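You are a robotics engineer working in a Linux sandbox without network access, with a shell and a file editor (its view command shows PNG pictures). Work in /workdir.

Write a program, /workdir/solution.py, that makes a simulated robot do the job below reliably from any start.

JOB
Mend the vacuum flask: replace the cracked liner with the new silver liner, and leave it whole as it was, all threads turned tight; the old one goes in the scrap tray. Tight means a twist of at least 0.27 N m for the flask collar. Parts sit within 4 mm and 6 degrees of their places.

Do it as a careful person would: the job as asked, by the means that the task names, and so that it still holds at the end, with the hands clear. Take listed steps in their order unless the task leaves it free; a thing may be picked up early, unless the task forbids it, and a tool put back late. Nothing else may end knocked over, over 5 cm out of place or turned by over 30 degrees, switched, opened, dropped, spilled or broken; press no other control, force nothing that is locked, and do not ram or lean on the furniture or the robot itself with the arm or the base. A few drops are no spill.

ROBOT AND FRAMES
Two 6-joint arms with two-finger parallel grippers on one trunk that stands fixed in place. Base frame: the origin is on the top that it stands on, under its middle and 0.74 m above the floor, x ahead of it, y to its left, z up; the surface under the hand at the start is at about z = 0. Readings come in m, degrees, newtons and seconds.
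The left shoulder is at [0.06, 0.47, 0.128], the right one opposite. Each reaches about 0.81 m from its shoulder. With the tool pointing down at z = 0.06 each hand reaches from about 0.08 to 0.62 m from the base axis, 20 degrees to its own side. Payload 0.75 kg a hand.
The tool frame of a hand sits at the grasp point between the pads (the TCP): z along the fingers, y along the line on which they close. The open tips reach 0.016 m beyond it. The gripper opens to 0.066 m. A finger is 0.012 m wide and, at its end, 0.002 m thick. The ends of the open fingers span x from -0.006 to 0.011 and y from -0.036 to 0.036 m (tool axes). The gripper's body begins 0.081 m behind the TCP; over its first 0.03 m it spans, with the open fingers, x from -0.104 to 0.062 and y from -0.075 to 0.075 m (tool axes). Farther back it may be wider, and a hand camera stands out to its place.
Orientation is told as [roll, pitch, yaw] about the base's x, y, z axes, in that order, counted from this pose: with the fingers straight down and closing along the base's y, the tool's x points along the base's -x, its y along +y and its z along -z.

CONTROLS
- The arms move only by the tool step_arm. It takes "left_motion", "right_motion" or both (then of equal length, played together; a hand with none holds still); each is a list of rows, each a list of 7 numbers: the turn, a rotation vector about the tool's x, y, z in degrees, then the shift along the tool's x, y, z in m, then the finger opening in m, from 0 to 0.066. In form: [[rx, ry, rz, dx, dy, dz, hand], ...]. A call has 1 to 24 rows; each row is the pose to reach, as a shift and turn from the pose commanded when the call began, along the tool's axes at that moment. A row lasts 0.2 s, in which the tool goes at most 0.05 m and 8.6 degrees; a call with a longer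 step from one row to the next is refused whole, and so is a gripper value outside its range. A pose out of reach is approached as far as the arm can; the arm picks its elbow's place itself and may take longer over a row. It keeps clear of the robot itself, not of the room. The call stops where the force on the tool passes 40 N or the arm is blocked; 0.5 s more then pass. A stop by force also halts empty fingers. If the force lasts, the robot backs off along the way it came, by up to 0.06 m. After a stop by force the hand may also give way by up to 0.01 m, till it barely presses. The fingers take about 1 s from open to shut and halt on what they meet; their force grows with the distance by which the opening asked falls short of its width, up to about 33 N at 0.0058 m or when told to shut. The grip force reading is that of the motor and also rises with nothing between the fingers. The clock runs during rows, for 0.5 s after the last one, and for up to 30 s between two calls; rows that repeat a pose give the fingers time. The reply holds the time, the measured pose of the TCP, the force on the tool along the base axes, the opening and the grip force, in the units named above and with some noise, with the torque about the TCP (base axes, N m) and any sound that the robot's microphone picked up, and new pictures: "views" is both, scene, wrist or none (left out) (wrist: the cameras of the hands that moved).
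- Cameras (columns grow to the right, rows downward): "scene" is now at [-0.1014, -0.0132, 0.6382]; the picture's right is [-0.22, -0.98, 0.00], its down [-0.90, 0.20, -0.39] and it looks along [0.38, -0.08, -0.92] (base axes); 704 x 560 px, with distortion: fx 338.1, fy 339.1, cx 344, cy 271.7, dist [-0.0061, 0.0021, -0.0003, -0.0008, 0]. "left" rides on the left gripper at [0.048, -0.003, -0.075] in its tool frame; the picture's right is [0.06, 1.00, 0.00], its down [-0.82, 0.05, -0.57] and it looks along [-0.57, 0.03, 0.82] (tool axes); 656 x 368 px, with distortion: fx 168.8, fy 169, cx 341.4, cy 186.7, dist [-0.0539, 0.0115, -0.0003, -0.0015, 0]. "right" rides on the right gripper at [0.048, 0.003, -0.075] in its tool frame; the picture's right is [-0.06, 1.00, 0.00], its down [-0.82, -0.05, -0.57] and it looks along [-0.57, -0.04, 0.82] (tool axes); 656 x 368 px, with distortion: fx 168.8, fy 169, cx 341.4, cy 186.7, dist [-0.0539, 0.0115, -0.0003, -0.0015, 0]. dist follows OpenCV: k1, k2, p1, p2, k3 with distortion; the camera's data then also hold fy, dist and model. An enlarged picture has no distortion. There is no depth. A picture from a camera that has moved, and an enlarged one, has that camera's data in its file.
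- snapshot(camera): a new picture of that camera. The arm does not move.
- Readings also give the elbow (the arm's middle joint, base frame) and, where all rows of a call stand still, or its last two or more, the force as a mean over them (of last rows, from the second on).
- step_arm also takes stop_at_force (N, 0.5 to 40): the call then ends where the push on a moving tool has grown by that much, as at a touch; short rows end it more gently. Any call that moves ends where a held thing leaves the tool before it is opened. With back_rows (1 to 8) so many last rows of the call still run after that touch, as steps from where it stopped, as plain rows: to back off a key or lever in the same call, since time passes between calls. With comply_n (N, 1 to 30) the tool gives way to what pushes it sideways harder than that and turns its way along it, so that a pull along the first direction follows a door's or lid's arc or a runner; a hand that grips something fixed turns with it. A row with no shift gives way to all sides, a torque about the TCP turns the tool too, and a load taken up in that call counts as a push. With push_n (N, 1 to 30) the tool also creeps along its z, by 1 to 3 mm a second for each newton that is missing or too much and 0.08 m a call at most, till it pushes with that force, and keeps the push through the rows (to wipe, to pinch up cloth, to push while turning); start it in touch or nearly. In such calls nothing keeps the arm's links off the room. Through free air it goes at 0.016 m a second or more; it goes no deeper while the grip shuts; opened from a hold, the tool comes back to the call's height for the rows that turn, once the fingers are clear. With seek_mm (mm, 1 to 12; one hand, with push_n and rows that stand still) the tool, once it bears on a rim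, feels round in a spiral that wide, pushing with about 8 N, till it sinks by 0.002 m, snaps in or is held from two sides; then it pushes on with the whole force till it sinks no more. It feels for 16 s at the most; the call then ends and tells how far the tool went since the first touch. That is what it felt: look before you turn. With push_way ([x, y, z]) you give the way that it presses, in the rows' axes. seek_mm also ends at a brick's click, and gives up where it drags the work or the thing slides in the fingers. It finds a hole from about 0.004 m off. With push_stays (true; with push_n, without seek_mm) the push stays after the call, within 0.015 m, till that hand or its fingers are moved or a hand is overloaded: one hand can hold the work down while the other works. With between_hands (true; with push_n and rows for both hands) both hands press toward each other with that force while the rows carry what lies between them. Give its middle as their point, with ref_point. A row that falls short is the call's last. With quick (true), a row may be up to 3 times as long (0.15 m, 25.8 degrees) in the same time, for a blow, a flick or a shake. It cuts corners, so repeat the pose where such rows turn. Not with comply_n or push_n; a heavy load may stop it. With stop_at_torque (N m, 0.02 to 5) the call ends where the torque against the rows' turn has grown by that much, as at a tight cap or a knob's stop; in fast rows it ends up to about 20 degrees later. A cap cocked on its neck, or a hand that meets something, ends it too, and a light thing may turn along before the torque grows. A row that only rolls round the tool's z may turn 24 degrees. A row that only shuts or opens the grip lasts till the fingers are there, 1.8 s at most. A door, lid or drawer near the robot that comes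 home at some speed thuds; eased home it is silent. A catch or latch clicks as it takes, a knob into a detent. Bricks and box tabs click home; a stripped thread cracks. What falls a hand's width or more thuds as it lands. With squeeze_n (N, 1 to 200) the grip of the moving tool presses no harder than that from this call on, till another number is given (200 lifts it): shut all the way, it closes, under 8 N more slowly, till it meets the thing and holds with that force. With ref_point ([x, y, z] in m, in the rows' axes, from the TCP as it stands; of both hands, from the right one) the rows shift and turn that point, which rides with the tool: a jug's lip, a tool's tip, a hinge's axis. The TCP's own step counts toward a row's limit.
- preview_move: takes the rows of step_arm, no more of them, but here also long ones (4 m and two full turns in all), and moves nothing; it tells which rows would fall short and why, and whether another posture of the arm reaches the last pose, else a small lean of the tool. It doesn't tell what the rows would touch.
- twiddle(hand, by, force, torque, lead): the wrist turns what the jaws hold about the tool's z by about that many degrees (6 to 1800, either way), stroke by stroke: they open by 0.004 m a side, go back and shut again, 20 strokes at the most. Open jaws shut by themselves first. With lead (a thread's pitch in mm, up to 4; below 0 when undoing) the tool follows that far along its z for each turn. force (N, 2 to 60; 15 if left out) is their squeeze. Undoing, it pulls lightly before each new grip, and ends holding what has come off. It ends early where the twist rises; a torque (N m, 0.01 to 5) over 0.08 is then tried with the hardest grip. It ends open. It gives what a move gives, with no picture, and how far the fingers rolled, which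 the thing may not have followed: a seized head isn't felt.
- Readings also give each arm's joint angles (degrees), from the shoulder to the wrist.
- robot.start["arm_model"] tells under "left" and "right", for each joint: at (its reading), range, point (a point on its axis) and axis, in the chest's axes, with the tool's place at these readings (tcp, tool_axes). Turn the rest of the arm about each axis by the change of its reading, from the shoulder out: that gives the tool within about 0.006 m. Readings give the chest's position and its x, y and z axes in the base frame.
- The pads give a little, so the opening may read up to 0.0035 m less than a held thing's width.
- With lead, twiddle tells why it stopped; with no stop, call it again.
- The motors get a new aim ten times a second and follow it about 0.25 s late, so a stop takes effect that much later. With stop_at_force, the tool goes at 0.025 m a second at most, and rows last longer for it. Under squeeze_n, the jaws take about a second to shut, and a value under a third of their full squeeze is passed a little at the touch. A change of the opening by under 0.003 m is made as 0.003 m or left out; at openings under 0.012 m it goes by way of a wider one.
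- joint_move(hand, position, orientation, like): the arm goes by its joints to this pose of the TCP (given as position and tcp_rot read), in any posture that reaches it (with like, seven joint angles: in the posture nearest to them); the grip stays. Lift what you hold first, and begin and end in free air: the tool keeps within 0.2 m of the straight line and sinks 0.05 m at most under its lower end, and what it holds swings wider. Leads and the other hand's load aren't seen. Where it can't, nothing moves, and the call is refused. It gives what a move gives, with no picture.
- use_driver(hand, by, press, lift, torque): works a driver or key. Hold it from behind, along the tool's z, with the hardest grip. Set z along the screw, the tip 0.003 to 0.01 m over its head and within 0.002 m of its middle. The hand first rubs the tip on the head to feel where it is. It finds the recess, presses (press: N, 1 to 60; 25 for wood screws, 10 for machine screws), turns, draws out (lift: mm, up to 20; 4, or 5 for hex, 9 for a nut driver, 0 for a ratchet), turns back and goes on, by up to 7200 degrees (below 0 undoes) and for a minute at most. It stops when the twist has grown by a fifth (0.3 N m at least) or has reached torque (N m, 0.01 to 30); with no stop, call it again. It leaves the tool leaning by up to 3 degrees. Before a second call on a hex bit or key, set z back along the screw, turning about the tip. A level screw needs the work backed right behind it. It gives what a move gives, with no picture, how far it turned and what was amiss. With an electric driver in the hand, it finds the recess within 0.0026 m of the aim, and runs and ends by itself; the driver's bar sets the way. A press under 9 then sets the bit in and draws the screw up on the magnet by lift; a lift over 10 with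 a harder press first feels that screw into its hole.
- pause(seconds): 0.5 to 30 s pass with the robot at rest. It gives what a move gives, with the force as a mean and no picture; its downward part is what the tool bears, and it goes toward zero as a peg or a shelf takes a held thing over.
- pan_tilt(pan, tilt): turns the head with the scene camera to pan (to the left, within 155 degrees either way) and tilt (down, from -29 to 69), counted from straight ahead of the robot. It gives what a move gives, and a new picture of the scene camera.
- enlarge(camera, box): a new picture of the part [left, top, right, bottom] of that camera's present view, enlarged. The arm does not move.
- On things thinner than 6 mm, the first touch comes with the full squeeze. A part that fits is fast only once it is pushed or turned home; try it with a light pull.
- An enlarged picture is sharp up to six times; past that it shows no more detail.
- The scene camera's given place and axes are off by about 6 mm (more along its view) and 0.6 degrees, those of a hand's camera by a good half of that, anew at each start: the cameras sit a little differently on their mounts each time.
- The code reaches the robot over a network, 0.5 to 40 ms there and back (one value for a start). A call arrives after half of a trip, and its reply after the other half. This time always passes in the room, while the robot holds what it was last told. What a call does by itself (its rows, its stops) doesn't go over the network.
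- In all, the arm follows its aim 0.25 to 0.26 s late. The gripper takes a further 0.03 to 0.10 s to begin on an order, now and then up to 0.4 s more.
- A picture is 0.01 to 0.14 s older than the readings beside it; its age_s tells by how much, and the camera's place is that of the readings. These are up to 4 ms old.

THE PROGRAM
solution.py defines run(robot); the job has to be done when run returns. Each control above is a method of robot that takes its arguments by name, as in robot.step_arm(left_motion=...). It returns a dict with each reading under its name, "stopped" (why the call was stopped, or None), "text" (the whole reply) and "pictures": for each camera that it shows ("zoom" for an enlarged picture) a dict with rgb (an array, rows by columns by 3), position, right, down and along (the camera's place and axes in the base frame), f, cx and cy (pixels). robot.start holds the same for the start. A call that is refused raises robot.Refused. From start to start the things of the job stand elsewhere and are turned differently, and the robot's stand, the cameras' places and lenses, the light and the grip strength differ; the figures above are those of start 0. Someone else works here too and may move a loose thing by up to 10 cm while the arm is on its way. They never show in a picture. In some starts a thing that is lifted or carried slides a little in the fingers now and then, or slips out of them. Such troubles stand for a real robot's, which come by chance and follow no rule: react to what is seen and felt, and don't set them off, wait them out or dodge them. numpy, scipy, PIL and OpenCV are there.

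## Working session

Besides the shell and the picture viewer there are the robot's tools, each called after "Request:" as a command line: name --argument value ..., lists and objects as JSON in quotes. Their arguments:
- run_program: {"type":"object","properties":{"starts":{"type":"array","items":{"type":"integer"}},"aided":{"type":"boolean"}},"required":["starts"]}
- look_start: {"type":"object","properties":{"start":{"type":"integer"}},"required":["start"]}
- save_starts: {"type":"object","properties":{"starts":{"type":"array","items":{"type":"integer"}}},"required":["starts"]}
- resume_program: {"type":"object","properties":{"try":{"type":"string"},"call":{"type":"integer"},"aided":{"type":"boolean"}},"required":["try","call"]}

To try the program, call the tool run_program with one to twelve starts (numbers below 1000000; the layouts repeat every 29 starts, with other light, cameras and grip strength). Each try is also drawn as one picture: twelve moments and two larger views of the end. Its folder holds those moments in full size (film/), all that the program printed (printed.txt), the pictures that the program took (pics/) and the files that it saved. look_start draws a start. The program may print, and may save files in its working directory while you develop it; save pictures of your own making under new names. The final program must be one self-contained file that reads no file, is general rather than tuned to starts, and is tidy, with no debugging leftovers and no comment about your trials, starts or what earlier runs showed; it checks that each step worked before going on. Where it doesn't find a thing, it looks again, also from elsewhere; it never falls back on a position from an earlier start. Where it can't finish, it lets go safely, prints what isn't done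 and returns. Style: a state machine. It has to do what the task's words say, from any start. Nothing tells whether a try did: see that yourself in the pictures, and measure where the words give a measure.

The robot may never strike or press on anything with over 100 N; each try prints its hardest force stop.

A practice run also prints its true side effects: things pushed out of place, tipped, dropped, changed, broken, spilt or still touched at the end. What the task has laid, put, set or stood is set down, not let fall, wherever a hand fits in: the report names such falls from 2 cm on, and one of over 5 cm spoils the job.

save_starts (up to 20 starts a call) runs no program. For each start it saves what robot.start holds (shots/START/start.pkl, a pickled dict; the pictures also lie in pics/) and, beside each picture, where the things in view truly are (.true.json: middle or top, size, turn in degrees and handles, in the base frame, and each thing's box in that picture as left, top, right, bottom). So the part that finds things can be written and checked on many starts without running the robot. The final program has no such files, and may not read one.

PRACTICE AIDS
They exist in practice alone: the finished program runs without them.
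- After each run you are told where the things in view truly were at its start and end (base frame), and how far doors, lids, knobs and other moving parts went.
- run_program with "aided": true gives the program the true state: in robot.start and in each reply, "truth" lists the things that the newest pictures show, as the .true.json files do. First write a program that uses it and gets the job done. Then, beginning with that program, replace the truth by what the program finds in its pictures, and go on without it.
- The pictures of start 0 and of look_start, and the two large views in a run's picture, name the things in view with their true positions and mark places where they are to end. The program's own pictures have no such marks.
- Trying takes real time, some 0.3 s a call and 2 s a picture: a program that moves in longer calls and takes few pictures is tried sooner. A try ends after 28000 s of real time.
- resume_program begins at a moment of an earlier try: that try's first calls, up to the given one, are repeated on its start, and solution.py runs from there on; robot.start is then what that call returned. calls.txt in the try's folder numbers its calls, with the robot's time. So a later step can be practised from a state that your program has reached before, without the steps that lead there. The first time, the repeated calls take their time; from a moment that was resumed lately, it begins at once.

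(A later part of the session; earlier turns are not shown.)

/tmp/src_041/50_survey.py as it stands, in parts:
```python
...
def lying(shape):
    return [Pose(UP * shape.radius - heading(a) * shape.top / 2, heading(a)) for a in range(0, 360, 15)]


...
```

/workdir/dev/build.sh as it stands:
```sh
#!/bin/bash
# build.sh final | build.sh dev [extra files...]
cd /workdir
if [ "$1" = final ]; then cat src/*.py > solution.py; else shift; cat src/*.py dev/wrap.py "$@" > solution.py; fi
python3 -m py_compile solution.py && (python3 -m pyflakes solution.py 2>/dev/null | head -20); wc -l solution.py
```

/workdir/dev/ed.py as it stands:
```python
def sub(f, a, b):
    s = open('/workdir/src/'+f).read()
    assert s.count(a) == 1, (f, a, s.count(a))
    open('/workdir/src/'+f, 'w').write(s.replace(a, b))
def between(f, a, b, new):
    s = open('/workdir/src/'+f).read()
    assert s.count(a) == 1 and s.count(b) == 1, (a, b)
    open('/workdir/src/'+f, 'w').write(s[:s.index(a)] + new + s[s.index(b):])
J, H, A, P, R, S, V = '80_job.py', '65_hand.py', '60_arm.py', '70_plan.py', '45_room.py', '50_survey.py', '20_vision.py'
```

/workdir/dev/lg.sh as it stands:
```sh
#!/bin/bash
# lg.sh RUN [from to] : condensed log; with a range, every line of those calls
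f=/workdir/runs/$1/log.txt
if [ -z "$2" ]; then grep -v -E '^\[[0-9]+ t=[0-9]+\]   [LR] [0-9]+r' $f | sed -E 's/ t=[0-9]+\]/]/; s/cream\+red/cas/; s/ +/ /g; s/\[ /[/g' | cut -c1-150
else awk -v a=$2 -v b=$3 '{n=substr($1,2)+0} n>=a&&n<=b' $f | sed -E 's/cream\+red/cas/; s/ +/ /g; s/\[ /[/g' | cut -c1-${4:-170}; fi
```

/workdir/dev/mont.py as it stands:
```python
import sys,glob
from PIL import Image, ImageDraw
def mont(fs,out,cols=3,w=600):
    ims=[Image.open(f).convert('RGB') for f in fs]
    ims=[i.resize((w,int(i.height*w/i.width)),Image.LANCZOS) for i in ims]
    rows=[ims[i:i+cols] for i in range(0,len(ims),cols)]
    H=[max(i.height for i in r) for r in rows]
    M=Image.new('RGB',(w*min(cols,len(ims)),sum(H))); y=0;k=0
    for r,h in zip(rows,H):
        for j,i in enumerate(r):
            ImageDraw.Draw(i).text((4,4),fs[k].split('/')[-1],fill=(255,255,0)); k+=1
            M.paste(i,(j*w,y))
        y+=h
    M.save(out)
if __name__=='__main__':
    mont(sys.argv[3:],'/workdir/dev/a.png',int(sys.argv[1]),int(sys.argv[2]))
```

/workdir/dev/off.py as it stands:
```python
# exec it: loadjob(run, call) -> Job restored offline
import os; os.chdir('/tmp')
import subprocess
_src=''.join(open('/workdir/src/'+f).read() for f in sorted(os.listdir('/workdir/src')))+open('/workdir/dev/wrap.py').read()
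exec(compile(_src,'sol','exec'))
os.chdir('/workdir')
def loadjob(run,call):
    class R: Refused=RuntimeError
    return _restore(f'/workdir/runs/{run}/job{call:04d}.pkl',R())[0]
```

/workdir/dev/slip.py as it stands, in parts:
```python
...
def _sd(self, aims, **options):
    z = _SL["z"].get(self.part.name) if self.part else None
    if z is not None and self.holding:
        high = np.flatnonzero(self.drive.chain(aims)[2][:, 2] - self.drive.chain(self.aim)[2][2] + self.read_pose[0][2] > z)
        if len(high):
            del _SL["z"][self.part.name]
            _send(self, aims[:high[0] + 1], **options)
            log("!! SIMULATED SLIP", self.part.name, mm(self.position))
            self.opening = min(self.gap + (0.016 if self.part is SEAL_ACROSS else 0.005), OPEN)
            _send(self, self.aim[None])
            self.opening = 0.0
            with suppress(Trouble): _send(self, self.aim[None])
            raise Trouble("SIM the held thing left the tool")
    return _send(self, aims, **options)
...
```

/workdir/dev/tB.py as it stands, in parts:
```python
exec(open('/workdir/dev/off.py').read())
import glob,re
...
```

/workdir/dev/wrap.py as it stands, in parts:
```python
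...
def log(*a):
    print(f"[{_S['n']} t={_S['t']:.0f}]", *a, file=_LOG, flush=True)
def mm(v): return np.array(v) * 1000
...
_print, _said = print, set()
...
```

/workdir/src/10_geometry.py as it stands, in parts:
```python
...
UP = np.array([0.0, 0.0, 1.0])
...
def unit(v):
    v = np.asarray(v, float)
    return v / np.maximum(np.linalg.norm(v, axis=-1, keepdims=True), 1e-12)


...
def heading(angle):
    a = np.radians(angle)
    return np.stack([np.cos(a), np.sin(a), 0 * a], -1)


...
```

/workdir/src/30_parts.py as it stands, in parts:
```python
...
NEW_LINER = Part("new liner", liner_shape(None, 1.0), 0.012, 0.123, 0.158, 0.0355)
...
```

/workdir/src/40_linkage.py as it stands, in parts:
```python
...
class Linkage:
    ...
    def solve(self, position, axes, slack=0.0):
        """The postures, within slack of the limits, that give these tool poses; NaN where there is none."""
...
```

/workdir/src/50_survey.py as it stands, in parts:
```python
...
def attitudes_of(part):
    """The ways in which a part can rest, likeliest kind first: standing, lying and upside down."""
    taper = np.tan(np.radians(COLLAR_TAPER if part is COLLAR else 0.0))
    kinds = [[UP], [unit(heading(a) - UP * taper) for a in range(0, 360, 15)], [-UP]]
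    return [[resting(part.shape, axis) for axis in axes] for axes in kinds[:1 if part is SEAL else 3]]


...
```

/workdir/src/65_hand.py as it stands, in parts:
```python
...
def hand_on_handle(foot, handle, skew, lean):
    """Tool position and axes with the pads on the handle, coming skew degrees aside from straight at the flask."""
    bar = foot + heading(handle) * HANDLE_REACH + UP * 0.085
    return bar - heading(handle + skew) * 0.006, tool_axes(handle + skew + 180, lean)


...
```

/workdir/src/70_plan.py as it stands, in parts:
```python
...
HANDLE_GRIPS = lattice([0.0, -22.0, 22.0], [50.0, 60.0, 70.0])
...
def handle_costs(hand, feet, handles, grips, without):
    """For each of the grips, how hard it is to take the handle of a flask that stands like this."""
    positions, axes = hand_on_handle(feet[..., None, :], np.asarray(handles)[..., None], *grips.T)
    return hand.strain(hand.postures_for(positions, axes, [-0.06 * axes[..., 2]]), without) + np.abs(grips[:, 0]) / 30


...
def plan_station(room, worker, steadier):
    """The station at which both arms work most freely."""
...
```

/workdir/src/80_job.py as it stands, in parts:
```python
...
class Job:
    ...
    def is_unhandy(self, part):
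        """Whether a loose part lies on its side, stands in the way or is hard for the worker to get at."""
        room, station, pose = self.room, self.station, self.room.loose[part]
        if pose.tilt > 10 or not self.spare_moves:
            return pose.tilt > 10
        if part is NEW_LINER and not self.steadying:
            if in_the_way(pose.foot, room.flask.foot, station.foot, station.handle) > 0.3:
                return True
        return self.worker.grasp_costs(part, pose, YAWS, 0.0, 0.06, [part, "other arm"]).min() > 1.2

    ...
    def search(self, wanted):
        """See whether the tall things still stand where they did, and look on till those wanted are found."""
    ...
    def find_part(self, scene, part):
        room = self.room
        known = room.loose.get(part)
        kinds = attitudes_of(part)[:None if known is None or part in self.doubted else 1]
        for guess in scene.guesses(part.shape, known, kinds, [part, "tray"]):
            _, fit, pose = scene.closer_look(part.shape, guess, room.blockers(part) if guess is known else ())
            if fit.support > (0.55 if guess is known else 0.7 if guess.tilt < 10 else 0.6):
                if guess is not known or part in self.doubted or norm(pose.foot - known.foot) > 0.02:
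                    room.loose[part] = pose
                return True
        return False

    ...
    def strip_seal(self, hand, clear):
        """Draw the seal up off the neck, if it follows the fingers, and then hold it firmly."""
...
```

```bash
cd /workdir
cat > dev/t11.py <<'E'
exec(open('/workdir/dev/off.py').read())
import glob,re,sys
from multiprocessing import Pool
def one(f):
    run=f.split('/')[-2]; txt=open(f).read()
    m=re.search(r'\[(\d+) t=\d+\] == PLAN',txt)
    if not m: return run+' none'
    old=re.search(r'station=(.*)',txt)
    job=loadjob(run,int(m[1]))
    try: st=plan_station(job.room,job.worker,job.steadier)
    except Trouble as e: return f'{run} {e}'
    c=handle_costs(job.steadier,st.foot,st.handle,HANDLE_GRIPS,["flask","other arm",NEW_LINER])
    g=HANDLE_GRIPS[np.argmin(c)]
    q=job.steadier.link.solve(*hand_on_handle(st.foot,st.handle,*g))
    return f"{run[4:]} L{int(run.split('start')[1])%29} {mm(st.foot)[:2]} {st.handle:.0f} c{c.min():.2f} g{g} pitch{q[4]:.0f} | {old[1] if old else ''}"
with Pool(4) as p:
    for s in p.map(one,sorted(glob.glob('/workdir/runs/05[34]_*/log.txt'))): _print(re.sub(r'\. ?| +',' ',s) if 0 else re.sub(' +',' ',s))
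E
nproc; python3 dev/t11.py
```

```text
2
start29 L0 [ 140. -120.] 58 c0.00 g[ 0. 50.] pitch50 | [ 140. -120. 0.] 58
start30 L1 [ 140. -140.] 57 c0.00 g[ 0. 50.] pitch45 | [ 140. -140. 0.] 57
start34 L5 [140. -80.] 58 c0.00 g[ 0. 50.] pitch46 | [140. -80. 0.] 58
start37 L8 [ 60. -140.] 50 c0.00 g[ 0. 50.] pitch48 | [ 60. -140. 0.] 50
start38 L9 [ 160. -120.] 60 c0.00 g[ 0. 50.] pitch49 | [ 160. -120. 0.] 60
start39 L10 [ 120. -100.] 56 c0.00 g[ 0. 50.] pitch51 | [ 120. -100. 0.] 56
start40 L11 [ 80. -140.] 52 c0.00 g[ 0. 50.] pitch47 | [ 80. -140. 0.] 52
start41 L12 [200. 120.] -63 c0.00 g[ 0. 50.] pitch52 | [200. 120. 0.] -63
start42 L13 [200. 120.] -73 c0.00 g[ 0. 50.] pitch38 | [200. 120. 0.] -83
start43 L14 [120. 140.] -66 c0.00 g[ 0. 50.] pitch38 | [120. 140. 0.] -86
start44 L15 [ 120. -120.] 56 c0.00 g[ 0. 50.] pitch50 | [ 120. -120. 0.] 56
start45 L16 [ 80. -140.] 52 c0.00 g[ 0. 50.] pitch49 | [ 80. -140. 0.] 52
start46 L17 [ 60. -140.] 50 c0.00 g[ 0. 50.] pitch52 | [ 60. -140. 0.] 50
start48 L19 [ 160. -140.] 59 c0.00 g[ 0. 50.] pitch51 | [ 160. -140. 0.] 59
start58 L0 [ 160. -120.] 70 c0.00 g[ 0. 50.] pitch38 | [ 160. -120. 0.] 80
start59 L1 [ 140. -140.] 57 c0.00 g[ 0. 50.] pitch45 | [ 140. -140. 0.] 57
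start60 L2 [ 60. -140.] 50 c0.00 g[ 0. 50.] pitch47 | [ 60. -140. 0.] 50
start61 L3 [ 100. -140.] 54 c0.00 g[ 0. 50.] pitch46 | [ 100. -140. 0.] 54
start62 L4 [ 160. -140.] 59 c0.00 g[ 0. 50.] pitch47 | [ 160. -140. 0.] 59
start63 L5 [ 80. -140.] 52 c0.00 g[ 0. 50.] pitch46 | [ 80. -140. 0.] 52
start64 L6 [ 160. -120.] 60 c0.00 g[ 0. 50.] pitch48 | [ 160. -120. 0.] 60
start65 L7 [ 200. -120.] 63 c0.00 g[ 0. 50.] pitch47 | [ 200. -120. 0.] 63
start66 L8 [ 80. -140.] 52 c0.00 g[ 0. 50.] pitch49 | [ 80. -140. 0.] 52
start67 L9 [ 160. -120.] 60 c0.00 g[ 0. 50.] pitch49 | [ 160. -120. 0.] 60
```

```bash
cd /workdir; dev/build.sh dev dev/slip.py
```

```text
2539 solution.py
```

Request:
run_program --starts '[60,64,65,68,69,70,71,72,73,74,75,76]' --aided true

```text
start 60: the program ran to its end; ended at 1611 s after 1036 calls; force stops 0; side effects: none; picture: runs/057_start60/film.png
truly, at the start (base frame, m): flask casing middle [0.253, 0.017, 0.068], turned -43.0 degrees; new silver liner middle [0.065, -0.222, 0.032], turned 178.0 degrees; flask collar middle [0.234, 0.034, 0.157], turned -43.0 degrees; flask cup middle [0.234, 0.034, 0.194], turned -43.0 degrees; scrap top [0.056, 0.189, 0.004], turned -82.0 degrees; leaflet middle [0.47, 0.081, 0.133], turned -96.0 degrees; scrap tray middle [0.056, 0.189, 0.02], turned -82.0 degrees; liner holder middle [0.202, -0.25, 0.02], turned -90.0 degrees
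truly, at the end (base frame, m): flask casing middle [0.084, -0.128, 0.068], turned 52.0 degrees; flask collar middle [0.068, -0.147, 0.157], turned 133.0 degrees; flask cup middle [0.068, -0.147, 0.194], turned 51.0 degrees; cracked liner middle [0.067, 0.19, 0.092], turned 60.0 degrees; liner holder middle [0.202, -0.25, 0.02], turned -90.0 degrees
the right arm was stopped in row 6 (right hand): the held thing left the tool.
The flask is mended, and the cracked liner is in the scrap tray.

start 64: the program ran to its end; ended at 1477 s after 963 calls; force stops 0; side effects: none; picture: runs/057_start64/film.png
truly, at the start (base frame, m): flask casing middle [0.211, -0.104, 0.068], turned -108.0 degrees; new silver liner middle [0.199, -0.387, 0.088], turned 11.0 degrees; flask collar middle [0.219, -0.08, 0.157], turned -108.0 degrees; flask cup middle [0.219, -0.08, 0.194], turned -108.0 degrees; scrap top [0.151, 0.214, 0.004], turned -61.0 degrees; leaflet middle [0.419, -0.177, 0.133], turned -85.0 degrees; liner holder middle [0.152, -0.3, 0.02], turned -90.0 degrees; scrap tray middle [0.151, 0.214, 0.02], turned -61.0 degrees
truly, at the end (base frame, m): flask casing middle [0.171, -0.09, 0.068], turned 58.0 degrees; new silver liner middle [0.158, -0.112, 0.1], turned 47.0 degrees; flask collar middle [0.158, -0.112, 0.157], turned 117.0 degrees; flask cup middle [0.158, -0.112, 0.194], turned 105.0 degrees; cracked liner middle [0.18, 0.235, 0.092], turned 79.0 degrees; scrap top [0.151, 0.214, 0.004], turned -61.0 degrees; liner holder middle [0.152, -0.3, 0.02], turned -90.0 degrees; leaflet middle [0.419, -0.177, 0.133], turned -85.0 degrees; scrap tray middle [0.151, 0.214, 0.02], turned -61.0 degrees
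the seal has left the fingers.
The flask is mended, and the cracked liner is in the scrap tray.

start 65: the program ran to its end; ended at 1283 s after 838 calls; force stops 0; side effects: none; picture: runs/057_start65/film.png
truly, at the start (base frame, m): flask casing middle [0.142, -0.03, 0.068], turned -110.0 degrees; new silver liner middle [0.059, -0.165, 0.088], turned -15.0 degrees; flask collar middle [0.151, -0.006, 0.157], turned -110.0 degrees; flask cup middle [0.151, -0.006, 0.194], turned -110.0 degrees; scrap top [0.173, 0.236, 0.004], turned -73.0 degrees; leaflet middle [0.435, 0.022, 0.133], turned -91.0 degrees; scrap tray middle [0.173, 0.236, 0.02], turned -73.0 degrees; liner holder middle [0.152, -0.3, 0.02], turned -90.0 degrees
truly, at the end (base frame, m): flask casing middle [0.22, -0.107, 0.068], turned 63.0 degrees; flask collar middle [0.208, -0.129, 0.157], turned 32.0 degrees; flask cup middle [0.208, -0.129, 0.194], turned 30.0 degrees; cracked liner middle [0.197, 0.247, 0.092], turned 77.0 degrees; scrap top [0.173, 0.236, 0.004], turned -73.0 degrees; liner holder middle [0.152, -0.3, 0.02], turned -90.0 degrees; scrap tray middle [0.173, 0.236, 0.02], turned -73.0 degrees
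The flask is mended, and the cracked liner is in the scrap tray.

start 68: the program ran to its end; ended at 1810 s after 1080 calls; force stops 0; side effects: vf seal on the floor; picture: runs/057_start68/film.png
truly, at the start (base frame, m): flask casing middle [0.186, -0.062, 0.068], turned -133.0 degrees; new silver liner middle [-0.032, -0.1, 0.088], turned 104.0 degrees; flask collar middle [0.204, -0.044, 0.157], turned -133.0 degrees; flask cup middle [0.204, -0.044, 0.194], turned -133.0 degrees; scrap top [0.265, 0.279, 0.004], turned -111.0 degrees; leaflet middle [0.431, -0.145, 0.133], turned -84.0 degrees; scrap tray middle [0.265, 0.279, 0.02], turned -111.0 degrees; liner holder middle [0.152, -0.25, 0.02], turned -90.0 degrees
truly, at the end (base frame, m): flask casing middle [0.132, -0.077, 0.068], turned 65.0 degrees; new silver liner middle [0.12, -0.1, 0.1], turned 135.0 degrees; rubber seal middle [-0.161, 0.369, -0.715], turned -148.0 degrees; cork middle [0.278, -0.176, 0.018], turned 31.0 degrees; flask collar middle [0.341, -0.455, 0.034], turned 177.0 degrees; flask cup middle [0.28, -0.314, 0.024], turned 10.0 degrees; cracked liner middle [0.284, 0.285, 0.092], turned 107.0 degrees; scrap top [0.265, 0.279, 0.004], turned -111.0 degrees; scrap tray middle [0.265, 0.279, 0.02], turned -111.0 degrees; liner holder middle [0.152, -0.25, 0.02], turned -90.0 degrees; leaflet middle [0.431, -0.145, 0.133], turned -84.0 degrees
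the seal does not come off the neck.
the seal is nowhere to be seen.
the seal is not in the flask; the collar is not in the flask; the cork is not in the flask; the cup is not in

start 69: the program ran to its end; ended at 1549 s after 1002 calls; force stops 0; side effects: none; picture: runs/057_start69/film.png
truly, at the start (base frame, m): flask casing middle [0.156, -0.098, 0.068], turned -46.0 degrees; new silver liner middle [0.269, -0.33, 0.088], turned -88.0 degrees; flask collar middle [0.138, -0.08, 0.157], turned -46.0 degrees; flask cup middle [0.138, -0.08, 0.194], turned -46.0 degrees; scrap top [0.158, 0.133, 0.004], turned -96.0 degrees; liner holder middle [0.202, -0.25, 0.02], turned -90.0 degrees; leaflet middle [0.381, -0.004, 0.133], turned -88.0 degrees
truly, at the end (base frame, m): flask casing middle [0.095, -0.11, 0.068], turned 49.0 degrees; flask collar middle [0.079, -0.129, 0.157], turned -48.0 degrees; flask cup middle [0.079, -0.129, 0.194], turned 66.0 degrees; cracked liner middle [0.156, 0.165, 0.092], turned 69.0 degrees; scrap top [0.158, 0.133, 0.004], turned -96.0 degrees; liner holder middle [0.202, -0.25, 0.02], turned -90.0 degrees
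The flask is mended, and the cracked liner is in the scrap tray.

start 70: the program ran to its end; ended at 1574 s after 982 calls; force stops 0; side effects: none; picture: runs/057_start70/film.png
truly, at the start (base frame, m): flask casing middle [0.185, 0.059, 0.068], turned 7.0 degrees; new silver liner middle [-0.011, 0.17, 0.088], turned -74.0 degrees; flask collar middle [0.16, 0.056, 0.157], turned 7.0 degrees; flask cup middle [0.16, 0.056, 0.194], turned 7.0 degrees; scrap top [0.156, -0.151, 0.004], turned 83.0 degrees; scrap tray middle [0.156, -0.151, 0.02], turned 83.0 degrees; liner holder middle [0.098, 0.25, 0.02], turned 90.0 degrees
truly, at the end (base frame, m): flask casing middle [0.22, 0.088, 0.068], turned -76.0 degrees; flask collar middle [0.214, 0.113, 0.157], turned -134.0 degrees; flask cup middle [0.214, 0.113, 0.194], turned -88.0 degrees; cracked liner middle [0.145, -0.141, 0.092], turned -79.0 degrees; scrap top [0.156, -0.151, 0.004], turned 83.0 degrees; liner holder middle [0.098, 0.25, 0.02], turned 90.0 degrees; scrap tray middle [0.156, -0.151, 0.02], turned 83.0 degrees
the collar is not where it should be.
The flask is mended, and the cracked liner is in the scrap tray.

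start 71: the program ran to its end; ended at 1400 s after 903 calls; force stops 0; side effects: none; picture: runs/057_start71/film.png
truly, at the start (base frame, m): flask casing middle [0.138, -0.005, 0.068], turned -174.0 degrees; new silver liner middle [-0.152, 0.185, 0.088], turned 24.0 degrees; flask collar middle [0.163, -0.003, 0.157], turned -174.0 degrees; flask cup middle [0.163, -0.003, 0.194], turned -174.0 degrees; scrap top [0.041, -0.195, 0.004], turned 94.0 degrees; scrap tray middle [0.041, -0.195, 0.02], turned 94.0 degrees; liner holder middle [0.048, 0.2, 0.02], turned 90.0 degrees
truly, at the end (base frame, m): flask casing middle [0.199, 0.099, 0.068], turned -78.0 degrees; flask collar middle [0.193, 0.123, 0.157], turned 146.0 degrees; flask cup middle [0.193, 0.123, 0.194], turned -88.0 degrees; cracked liner middle [0.05, -0.196, 0.092], turned -67.0 degrees
The flask is mended, and the cracked liner is in the scrap tray.

start 72: the program ran to its end; ended at 1461 s after 910 calls; force stops 0; side effects: none; picture: runs/057_start72/film.png
truly, at the start (base frame, m): flask casing middle [0.114, 0.03, 0.068], turned 81.0 degrees; new silver liner middle [-0.023, 0.141, 0.088], turned 81.0 degrees; flask collar middle [0.11, 0.005, 0.157], turned 81.0 degrees; flask cup middle [0.11, 0.005, 0.194], turned 81.0 degrees; scrap top [0.18, -0.225, 0.004], turned 95.0 degrees; scrap tray middle [0.18, -0.225, 0.02], turned 95.0 degrees
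truly, at the end (base frame, m): flask casing middle [0.139, 0.126, 0.068], turned -73.0 degrees; new silver liner middle [0.131, 0.151, 0.1], turned 68.0 degrees; cork middle [0.281, 0.242, 0.018], turned -12.0 degrees; flask collar middle [0.131, 0.151, 0.157], turned 74.0 degrees; flask cup middle [-0.041, 0.158, 0.024], turned -110.0 degrees; cracked liner middle [0.198, -0.22, 0.092], turned -91.0 degrees; scrap top [0.18, -0.225, 0.004], turned 95.0 degrees; scrap tray middle [0.18, -0.225, 0.02], turned 95.0 degrees; liner holder middle [0.048, 0.3, 0.02], turned 90.0 degrees; red sign middle [0.206, -0.78, 0.09], turned 90.0 degrees
neither arm can get at the cork.
the cork is not in the flask; the cup is not in the flask.

start 73: the program ran to its end; ended at 1697 s after 1068 calls; force stops 0; side effects: none; picture: runs/057_start73/film.png
truly, at the start (base frame, m): flask casing middle [0.149, -0.06, 0.068], turned -75.0 degrees; new silver liner middle [-0.016, -0.22, 0.088], turned 77.0 degrees; flask collar middle [0.142, -0.036, 0.157], turned -75.0 degrees; flask cup middle [0.142, -0.036, 0.194], turned -75.0 degrees; scrap top [0.151, 0.198, 0.004], turned -107.0 degrees; leaflet middle [0.393, -0.129, 0.133], turned -88.0 degrees; scrap tray middle [0.151, 0.198, 0.02], turned -107.0 degrees; liner holder middle [0.152, -0.3, 0.02], turned -90.0 degrees
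truly, at the end (base frame, m): flask casing middle [0.124, -0.121, 0.068], turned 57.0 degrees; flask collar middle [0.11, -0.142, 0.157], turned 144.0 degrees; flask cup middle [0.11, -0.142, 0.194], turned -105.0 degrees; cracked liner middle [0.133, 0.21, 0.092], turned 74.0 degrees; scrap top [0.151, 0.198, 0.004], turned -107.0 degrees; liner holder middle [0.152, -0.3, 0.02], turned -90.0 degrees; leaflet middle [0.393, -0.129, 0.133], turned -88.0 degrees; scrap tray middle [0.151, 0.198, 0.02], turned -107.0 degrees
the seal is not where it should be.
The flask is mended, and the cracked liner is in the scrap tray.

start 74: the program ran to its end; ended at 1450 s after 945 calls; force stops 0; side effects: none; picture: runs/057_start74/film.png
truly, at the start (base frame, m): flask casing middle [0.091, -0.125, 0.068], turned -102.0 degrees; new silver liner middle [0.286, -0.438, 0.032], turned 34.0 degrees; flask collar middle [0.096, -0.1, 0.157], turned -102.0 degrees; flask cup middle [0.096, -0.1, 0.194], turned -102.0 degrees; scrap top [0.214, 0.206, 0.004], turned -76.0 degrees; liner holder middle [0.189, -0.281, 0.02], turned -64.0 degrees; leaflet middle [0.443, -0.023, 0.133], turned -86.0 degrees; scrap tray middle [0.214, 0.206, 0.02], turned -76.0 degrees
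truly, at the end (base frame, m): flask casing middle [0.122, -0.114, 0.068], turned 58.0 degrees; flask collar middle [0.109, -0.135, 0.157], turned 176.0 degrees; flask cup middle [0.109, -0.135, 0.194], turned 15.0 degrees; cracked liner middle [0.237, 0.21, 0.092], turned 93.0 degrees; scrap top [0.214, 0.206, 0.004], turned -76.0 degrees; liner holder middle [0.189, -0.281, 0.02], turned -64.0 degrees; scrap tray middle [0.214, 0.206, 0.02], turned -76.0 degrees
The flask is mended, and the cracked liner is in the scrap tray.

start 75: the program ran to its end; ended at 1529 s after 944 calls; force stops 0; side effects: none; picture: runs/057_start75/film.png
truly, at the start (base frame, m): flask casing middle [0.14, -0.051, 0.068], turned -65.0 degrees; new silver liner middle [0.254, -0.174, 0.088], turned -88.0 degrees; flask collar middle [0.129, -0.028, 0.157], turned -65.0 degrees; flask cup middle [0.129, -0.028, 0.194], turned -65.0 degrees; scrap top [0.145, 0.212, 0.004], turned -94.0 degrees; leaflet middle [0.428, -0.068, 0.133], turned -93.0 degrees; scrap tray middle [0.145, 0.212, 0.02], turned -94.0 degrees; liner holder middle [0.152, -0.3, 0.02], turned -90.0 degrees
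truly, at the end (base frame, m): flask casing middle [0.082, -0.113, 0.068], turned 50.0 degrees; new silver liner middle [0.066, -0.133, 0.1], turned -80.0 degrees; flask collar middle [0.066, -0.133, 0.157], turned -79.0 degrees; flask cup middle [0.066, -0.133, 0.194], turned 33.0 degrees; cracked liner middle [0.124, 0.226, 0.092], turned 71.0 degrees; scrap top [0.145, 0.212, 0.004], turned -94.0 degrees; liner holder middle [0.152, -0.3, 0.02], turned -90.0 degrees; scrap tray middle [0.145, 0.212, 0.02], turned -94.0 degrees
The flask is mended, and the cracked liner is in the scrap tray.

start 76: the program ran to its end; ended at 1525 s after 972 calls; force stops 0; side effects: none; picture: runs/057_start76/film.png
truly, at the start (base frame, m): flask casing middle [0.157, 0.035, 0.068], turned -100.0 degrees; new silver liner middle [0.175, -0.119, 0.088], turned 17.0 degrees; flask collar middle [0.161, 0.06, 0.157], turned -100.0 degrees; flask cup middle [0.161, 0.06, 0.194], turned -100.0 degrees; scrap top [0.217, 0.263, 0.004], turned -77.0 degrees; scrap tray middle [0.217, 0.263, 0.02], turned -77.0 degrees; liner holder middle [0.202, -0.25, 0.02], turned -90.0 degrees
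truly, at the end (base frame, m): flask casing middle [0.078, -0.117, 0.068], turned 48.0 degrees; flask collar middle [0.061, -0.136, 0.157], turned -62.0 degrees; flask cup middle [0.061, -0.136, 0.194], turned 36.0 degrees; cracked liner middle [0.238, 0.266, 0.092], turned 102.0 degrees; scrap top [0.217, 0.263, 0.004], turned -77.0 degrees; scrap tray middle [0.217, 0.263, 0.02], turned -77.0 degrees; liner holder middle [0.202, -0.25, 0.02], turned -90.0 degrees
The flask is mended, and the cracked liner is in the scrap tray.
```

```bash
cd /workdir; for r in 60 64 65 68 69 70 71 72 73 74 75 76; do echo "$r: $(grep '!!' runs/057_start$r/log.txt | grep -v 'TROUBLE SIM' | head -7 | sed -E 's/ t=[0-9]+\] !!//; s/SIMULATED SLIP/slip/; s/TROUBLE/T/; s/ \[.*\]$//; s/^\[//; s/the right arm was stopped in//' | cut -c1-48 | tr '\n' ';')"; done
```

```text
60: 101 slip flask;349 slip collar;629 T  row 6 (right hand): the held thing left t;723 slip collar;
64: 50 slip flask;242 slip collar;328 slip seal;335 T the seal has left the fingers;576 slip seal;831 slip cork;
65: 215 slip collar;742 slip cup;
68: 46 slip flask;141 slip cup;338 slip seal;361 T the seal does not come off the neck;407 T the seal does not come off the neck;659 slip seal;708 T the seal is nowhere to be seen;
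69: 46 slip flask;157 slip cup;308 slip collar;390 slip seal;485 slip cracked liner;870 slip cork;
70: 128 slip cork;348 slip cracked liner;577 T the collar is not where it should be;610 slip collar;894 slip cup;
71: 55 slip flask;368 slip cracked liner;813 slip cup;
72: 683 slip cork;725 slip cup;758 T neither arm can get at the cork;781 T neither arm can get at the cork;804 T neither arm can get at the cork;829 T neither arm can get at the cork;852 T neither arm can get at the cork;
73: 95 slip cup;171 slip cork;377 slip cracked liner;556 T the seal is not where it should be;602 slip seal;720 slip collar;962 slip cup;
74: 246 slip collar;515 slip seal;843 slip cup;
75: 135 slip cork;707 slip cork;846 slip cup;
76: 88 slip flask;529 slip seal;788 slip cork;
```

```bash
cd /workdir; dev/lg.sh 057_start72 | awk '{n=substr($1,2)+0} n>=670&&n<=782' | grep -E "==|!!|find_part|cork top" | sed -E "s/inside=//; s/'//g" | cut -c1-120; echo; dev/lg.sh 057_start68 | awk '{n=substr($1,2)+0} n>=325&&n<=440' | grep -E "==|!!|orange|feel" | sed -E "s/inside=//; s/'//g" | cut -c1-120
```

```text
[672] fit#85 cork top=[259.6 179.7 34.7] d=[0.2 -0. -1.1] ax=[1.2 -0.7] sup=0.96 sc=0.92
[675] fit#86 cork top=[259.7 180.1 35.7] d=[0.1 0.3 1. ] ax=[0.7 -0.3] sup=0.96 sc=0.88
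[682] fit#87 cork top=[260.4 178.3 51.3] d=[0. -0.7 0.2] ax=[1.7 0.6] sup=0.90 sc=0.81
[683] !! SIMULATED SLIP cork [259.7 179.4 113.9]
[685] !! TROUBLE SIM the held thing left the tool
[685] == RECOVER [new liner, seal, collar]
[690] == SURVEY [new liner, seal, collar, cork]
[693] > find_part cracked liner True [200.8 -217.7 6. ]
[694] > find_part cup True [239.7 298.3 0. ]
[694] == INSPECT [new liner, seal, collar, cork]
[696] fit#90 cork top=[124.5 161.8 207.3] d=[-5.6 13.3 -1.2] ax=[0.2 -0.4] sup=0.15 sc=0.10
[696] fit#91 cork top=[124.4 162.2 225.7] d=[-5.7 13.7 0.2] ax=[0. 3.2] sup=0.11 sc=0.08
[696] fit#92 cork top=[123.7 162.5 238. ] d=[-6.4 14. -4.5] ax=[0.6 -0.5] sup=0.12 sc=0.06
[698] fit#93 cork top=[128.7 156.7 213.8] d=[-1.4 8.1 5.3] ax=[0. -0.] sup=0.06 sc=0.03
[698] fit#94 cork top=[129.5 150.8 228. ] d=[-0.6 2.3 2.5] ax=[0.9 0.1] sup=0.05 sc=0.05
[698] fit#95 cork top=[134.9 152.4 242. ] d=[4.8 3.9 -0.5] ax=[0.1 0.7] sup=0.10 sc=0.05
[698] == SURVEY [new liner, seal, collar]
[702] > find_part cracked liner True [200.8 -217.7 6. ]
[703] fit#97 cork top=[276.8 240.6 33.3] d=[2.8 2.6 -2.7] ax=[-0.1 -0.1] sup=0.43 sc=0.45
[704] fit#98 cork top=[292.3 -289.2 39.6] d=[2.3 -3.2 3.6] ax=[0.1 -0.1] sup=0.27 sc=0.22
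[705] fit#99 cork top=[90.8 262.5 38.2] d=[12.8 0.5 2.2] ax=[-0. 0.2] sup=0.11 sc=0.18
[706] fit#100 cork top=[285.7 -285.6 12.7] d=[4.3 -5.6 -4.8] ax=[-47.6 30.8] sup=0.38 sc=0.22
[707] fit#101 cork top=[274.6 238.9 6.9] d=[2.1 1.9 -10.6] ax=[-47.1 -29.9] sup=0.62 sc=0.56
[707] > find_part cork True [295.5 252.2 17.5]
[707] == MAKE_HANDY [new liner, seal, collar]
[725] !! SIMULATED SLIP cup [239. 299.9 49.4]
[727] !! TROUBLE SIM the held thing left the tool
[727] == RECOVER [new liner, seal, collar]
[751] == SURVEY [new liner, seal, collar]
[756] > find_part cracked liner True [200.8 -217.7 6. ]
[757] fit#107 cork top=[273. 237.9 9.2] d=[8. 5.1 -8.3] ax=[-47.2 -29.8] sup=0.60 sc=0.56
[757] > find_part cork True [295.5 252.2 17.5]
[758] > find_part cup True [-40.3 160.3 -0.6]
[758] == MAKE_HANDY [new liner, seal, collar]
[758] !! TROUBLE neither arm can get at the cork
[758] == RECOVER [new liner, seal, collar]
[768] == SURVEY [new liner, seal, collar]
[773] > find_part cracked liner True [200.8 -217.7 6. ]
[774] fit#111 cork top=[272.9 237.8 9.4] d=[7.8 4.9 -8.1] ax=[-47.1 -30. ] sup=0.63 sc=0.57
[774] > find_part cork True [295.4 252.1 17.5]
[775] > find_part cup True [-40.3 160.3 -0.6]
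[775] == INSPECT [new liner, seal, collar]
[777] == SURVEY [new liner, seal, collar]
[781] > find_part cracked liner True [200.8 -217.7 6. ]
[781] == MAKE_HANDY [new liner, seal, collar]
[781] !! TROUBLE neither arm can get at the cork
[781] == RECOVER [new liner, seal, collar]

[326] fit#53 tarnish+orange top=[124.1 -102.7 188.1] d=[0. 0.1 -0. ] ax=[-0.1 -0.6] sup=0.82 sc=0.78
[329] > feel short 0.3 off [0.3 -0.4 0.3]
[336] > feel short 0.4 off [-0.2 0.9 -0.4]
[337] fit#54 orange top=[123.9 -102.7 187.4] d=[-0.1 -1.1 4.7] ax=[-0.6 -0.6] sup=0.91 sc=0.86
[338] !! SIMULATED SLIP seal [125.4 -105.2 192.6]
[346] > feel short -0.2 off [-0.2 0.3 0.2]
[356] > feel short 24.7 off [-0.4 1.4 24.6]
[361] > feel short -1.6 off [-0.7 0.9 1.6]
[361] !! TROUBLE the seal does not come off the neck
[361] == RECOVER [cracked liner]
[366] == SURVEY [cracked liner, seal]
[372] == INSPECT [cracked liner, seal]
[375] fit#59 orange top=[122.5 -103.1 164.5] d=[-1.6 -0.3 -1.6] ax=[0.2 0.2] sup=0.94 sc=0.83
[375] fit#60 orange top=[122.6 -103. 164.7] d=[-1.5 -0.2 -18.4] ax=[0.3 0.3] sup=0.94 sc=0.74
[375] fit#61 orange top=[122.6 -102.9 164.9] d=[-1.5 -0.1 -35.2] ax=[0.3 0.2] sup=0.93 sc=0.60
[375] == SURVEY [cracked liner, seal]
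[379] == TAKE_OFF [cracked liner, seal]
[385] fit#64 tarnish+orange top=[123.5 -102.9 187.8] d=[-1.7 -0.5 -0.8] ax=[0.4 0.8] sup=0.72 sc=0.73
[387] fit#65 tarnish+orange top=[123.1 -103. 187.5] d=[-2.1 -0.7 -1.2] ax=[0.1 0.7] sup=0.78 sc=0.72
[390] > feel short -0.7 off [-0.2 -0.2 -0.7]
[398] > feel short 4.9 off [-0.3 -0.4 5.2]
[399] fit#66 orange top=[122.6 -103.2 168.3] d=[-0.2 0.3 -19.5] ax=[-0.4 -0.7] sup=0.95 sc=0.74
[402] > feel short 19.6 off [0.4 1.5 19.6]
[407] > feel short -3.7 off [0.3 1.8 3.7]
[407] !! TROUBLE the seal does not come off the neck
[407] == RECOVER [cracked liner]
[417] == SURVEY [cracked liner, seal]
[421] fit#67 cas+orange top=[124.2 -103.9 173.7] d=[-1. -1.5 7. ] ax=[-0.2 0.7] sup=0.70 sc=0.68
[425] == INSPECT [cracked liner, seal]
[428] fit#72 orange top=[125.6 -101.7 164.8] d=[0.4 0.7 -1.8] ax=[0. 0.2] sup=0.93 sc=0.85
[428] fit#73 orange top=[125.5 -101.7 165. ] d=[0.3 0.6 -18.6] ax=[0.1 0.2] sup=0.93 sc=0.81
[428] fit#74 orange top=[125.4 -101.7 165.3] d=[0.2 0.6 -35.4] ax=[0.1 0.2] sup=0.93 sc=0.65
[428] == SURVEY [cracked liner, seal]
[431] fit#75 cas+orange top=[125.3 -104.3 171.4] d=[0.1 -1.9 4.7] ax=[0.7 0.3] sup=0.60 sc=0.68
[432] == STEADY [cracked liner, seal]
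```

```bash
cd /workdir; python3 dev/mont.py 3 420 runs/057_start72/fit097.jpg runs/057_start72/fit101.jpg runs/057_start72/fit111.jpg; dev/lg.sh 057_start68 388 400 190 | grep " [LR] " | sed -E 's/q=\[[^]]*\]//'
```

```text
[388 t=644] R 5r p=[115.9 -103.3 183.5]  F=[0.1, 8.4, 2.2] Mz=-0.01 gap=66.0/0 
[389 t=645] R 5r p=[115.9 -103.2 174.4]  F=[0.1, 0.6, 3.6] Mz=0.0 gap=66.0/0 
[390 t=646] R 4r p=[115.2 -103.2 168.3]  F=[1.1, 1.5, 3.4] Mz=0.03 gap=66.0/0 
[391 t=649] R 1r p=[114.7 -103.3 166.4]  F=[0.9, -1.4, 3.8] Mz=-0.01 gap=51.0/3 {'squeeze_n': 3} 
[392 t=651] R 5r p=[114. -103. 172.7]  F=[0.0, 2.2, -3.6] Mz=0.02 gap=49.8/3 
[393 t=652] R 4r p=[116.2 -102.4 173.1]  F=[-1.3, -6.9, -3.9] Mz=0.02 gap=49.8/3 
[394 t=654] R 5r p=[113.9 -102.9 180.6]  F=[1.0, 2.9, -2.0] Mz=0.02 gap=49.8/4 
[395 t=655] R 4r p=[115.6 -102.7 181.4]  F=[-1.3, -6.8, -3.6] Mz=-0.03 gap=49.8/3 
[396 t=656] R 4r p=[114.9 -102. 183.4]  F=[-1.3, -7.3, -3.1] Mz=0.01 gap=49.8/3 
[397 t=659] R 5r p=[115.1 -102.6 191.4]  F=[-0.4, -1.8, -0.4] Mz=0.01 gap=35.0/5 stopped in row 5 (right hand): the held thing left the tool; the commanded po
[398 t=660] R 4r p=[114.4 -103.6 193.6]  F=[1.5, 7.0, 0.4] Mz=0.02 gap=35.2/5 
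[400 t=662] R 4r p=[114.8 -102.4 191.1]  F=[1.1, 2.0, 6.0] Mz=-0.01 gap=35.2/5 
```

View /workdir/dev/a.png

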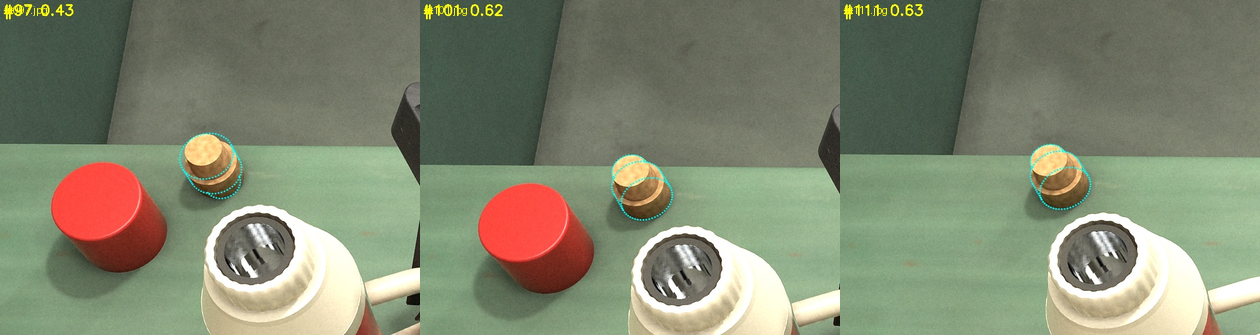

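```bash
cd /workdir; cat > /tmp/e.py <<'E'
exec(open('/workdir/dev/ed.py').read())
sub(S,'''"""The ways in which a part can rest, likeliest kind first: standing, lying and upside down."""''','''"""The kinds of attitude in which a part can rest: standing, upside down and lying."""''')
sub(S,'''[[UP], [unit(heading(a) - UP * taper) for a in range(0, 360, 15)], [-UP]]''','''[[UP], [-UP], [unit(heading(a) - UP * taper) for a in range(0, 360, 15)]]''')
sub(J,'''0.7 if guess.tilt < 10 else 0.6)''','''0.6 if 10 < guess.tilt < 170 else 0.7)''')
E
python3 /tmp/e.py; dev/build.sh dev; dev/lg.sh 057_start60 618 632 150 | sed -E 's/q=\[[^]]*\]//' | tail -9;  dev/lg.sh 057_start64 | awk '{n=substr($1,2)+0} n>=326&&n<=336' | cut -c1-120
```

```text
2509 solution.py
[627 t=987] R 5r p=[463.4 -424.1 39.4]  F=[0.2, 0.0, -4.8] Mz=0.05 gap=6.9/24 
[628 t=987] fit#96 orange top=[460. -396.1 26.1] d=[1.2 1.4 0.6] ax=[-0.6 -0.1] sup=0.90 sc=0.86
[628 t=987] > check_hold seal touch@[2.6 21.3 12. ] tilt [0.6 -0.1]
[629 t=990] R 17r p=[435.7 -429.3 144.9]  F=[-2.7, -1.0, -1.1] Mz=0.0 gap=0.0/20 stopped in row 6 (right hand): the held 
[629 t=990] !! TROUBLE the right arm was stopped in row 6 (right hand): the held thing left the tool; the commanded pose is now the measured one
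[629 t=990] == RECOVER inside=['new liner']
[630 t=992] R 4r p=[436.5 -431.9 145.2]  F=[8.5, 1.6, 0.5] Mz=-0.03 gap=0.0/19 
[631 t=993] R 4r p=[437.2 -434.6 145.9]  F=[7.0, 1.0, 0.5] Mz=0.0 gap=0.0/19 
[632 t=994] R 1r p=[438. -435. 145.8]  F=[9.5, 0.4, 1.7] Mz=0.0 gap=22.1/0 {'squeeze_n': 200} 
[328] !! SIMULATED SLIP seal [172.4 -125.6 202.6]
[333] > feel short -0.7 off [-0.1 -0.8 0.8]
[335] !! TROUBLE the seal has left the fingers
[335] == RECOVER inside=['cracked liner']
```

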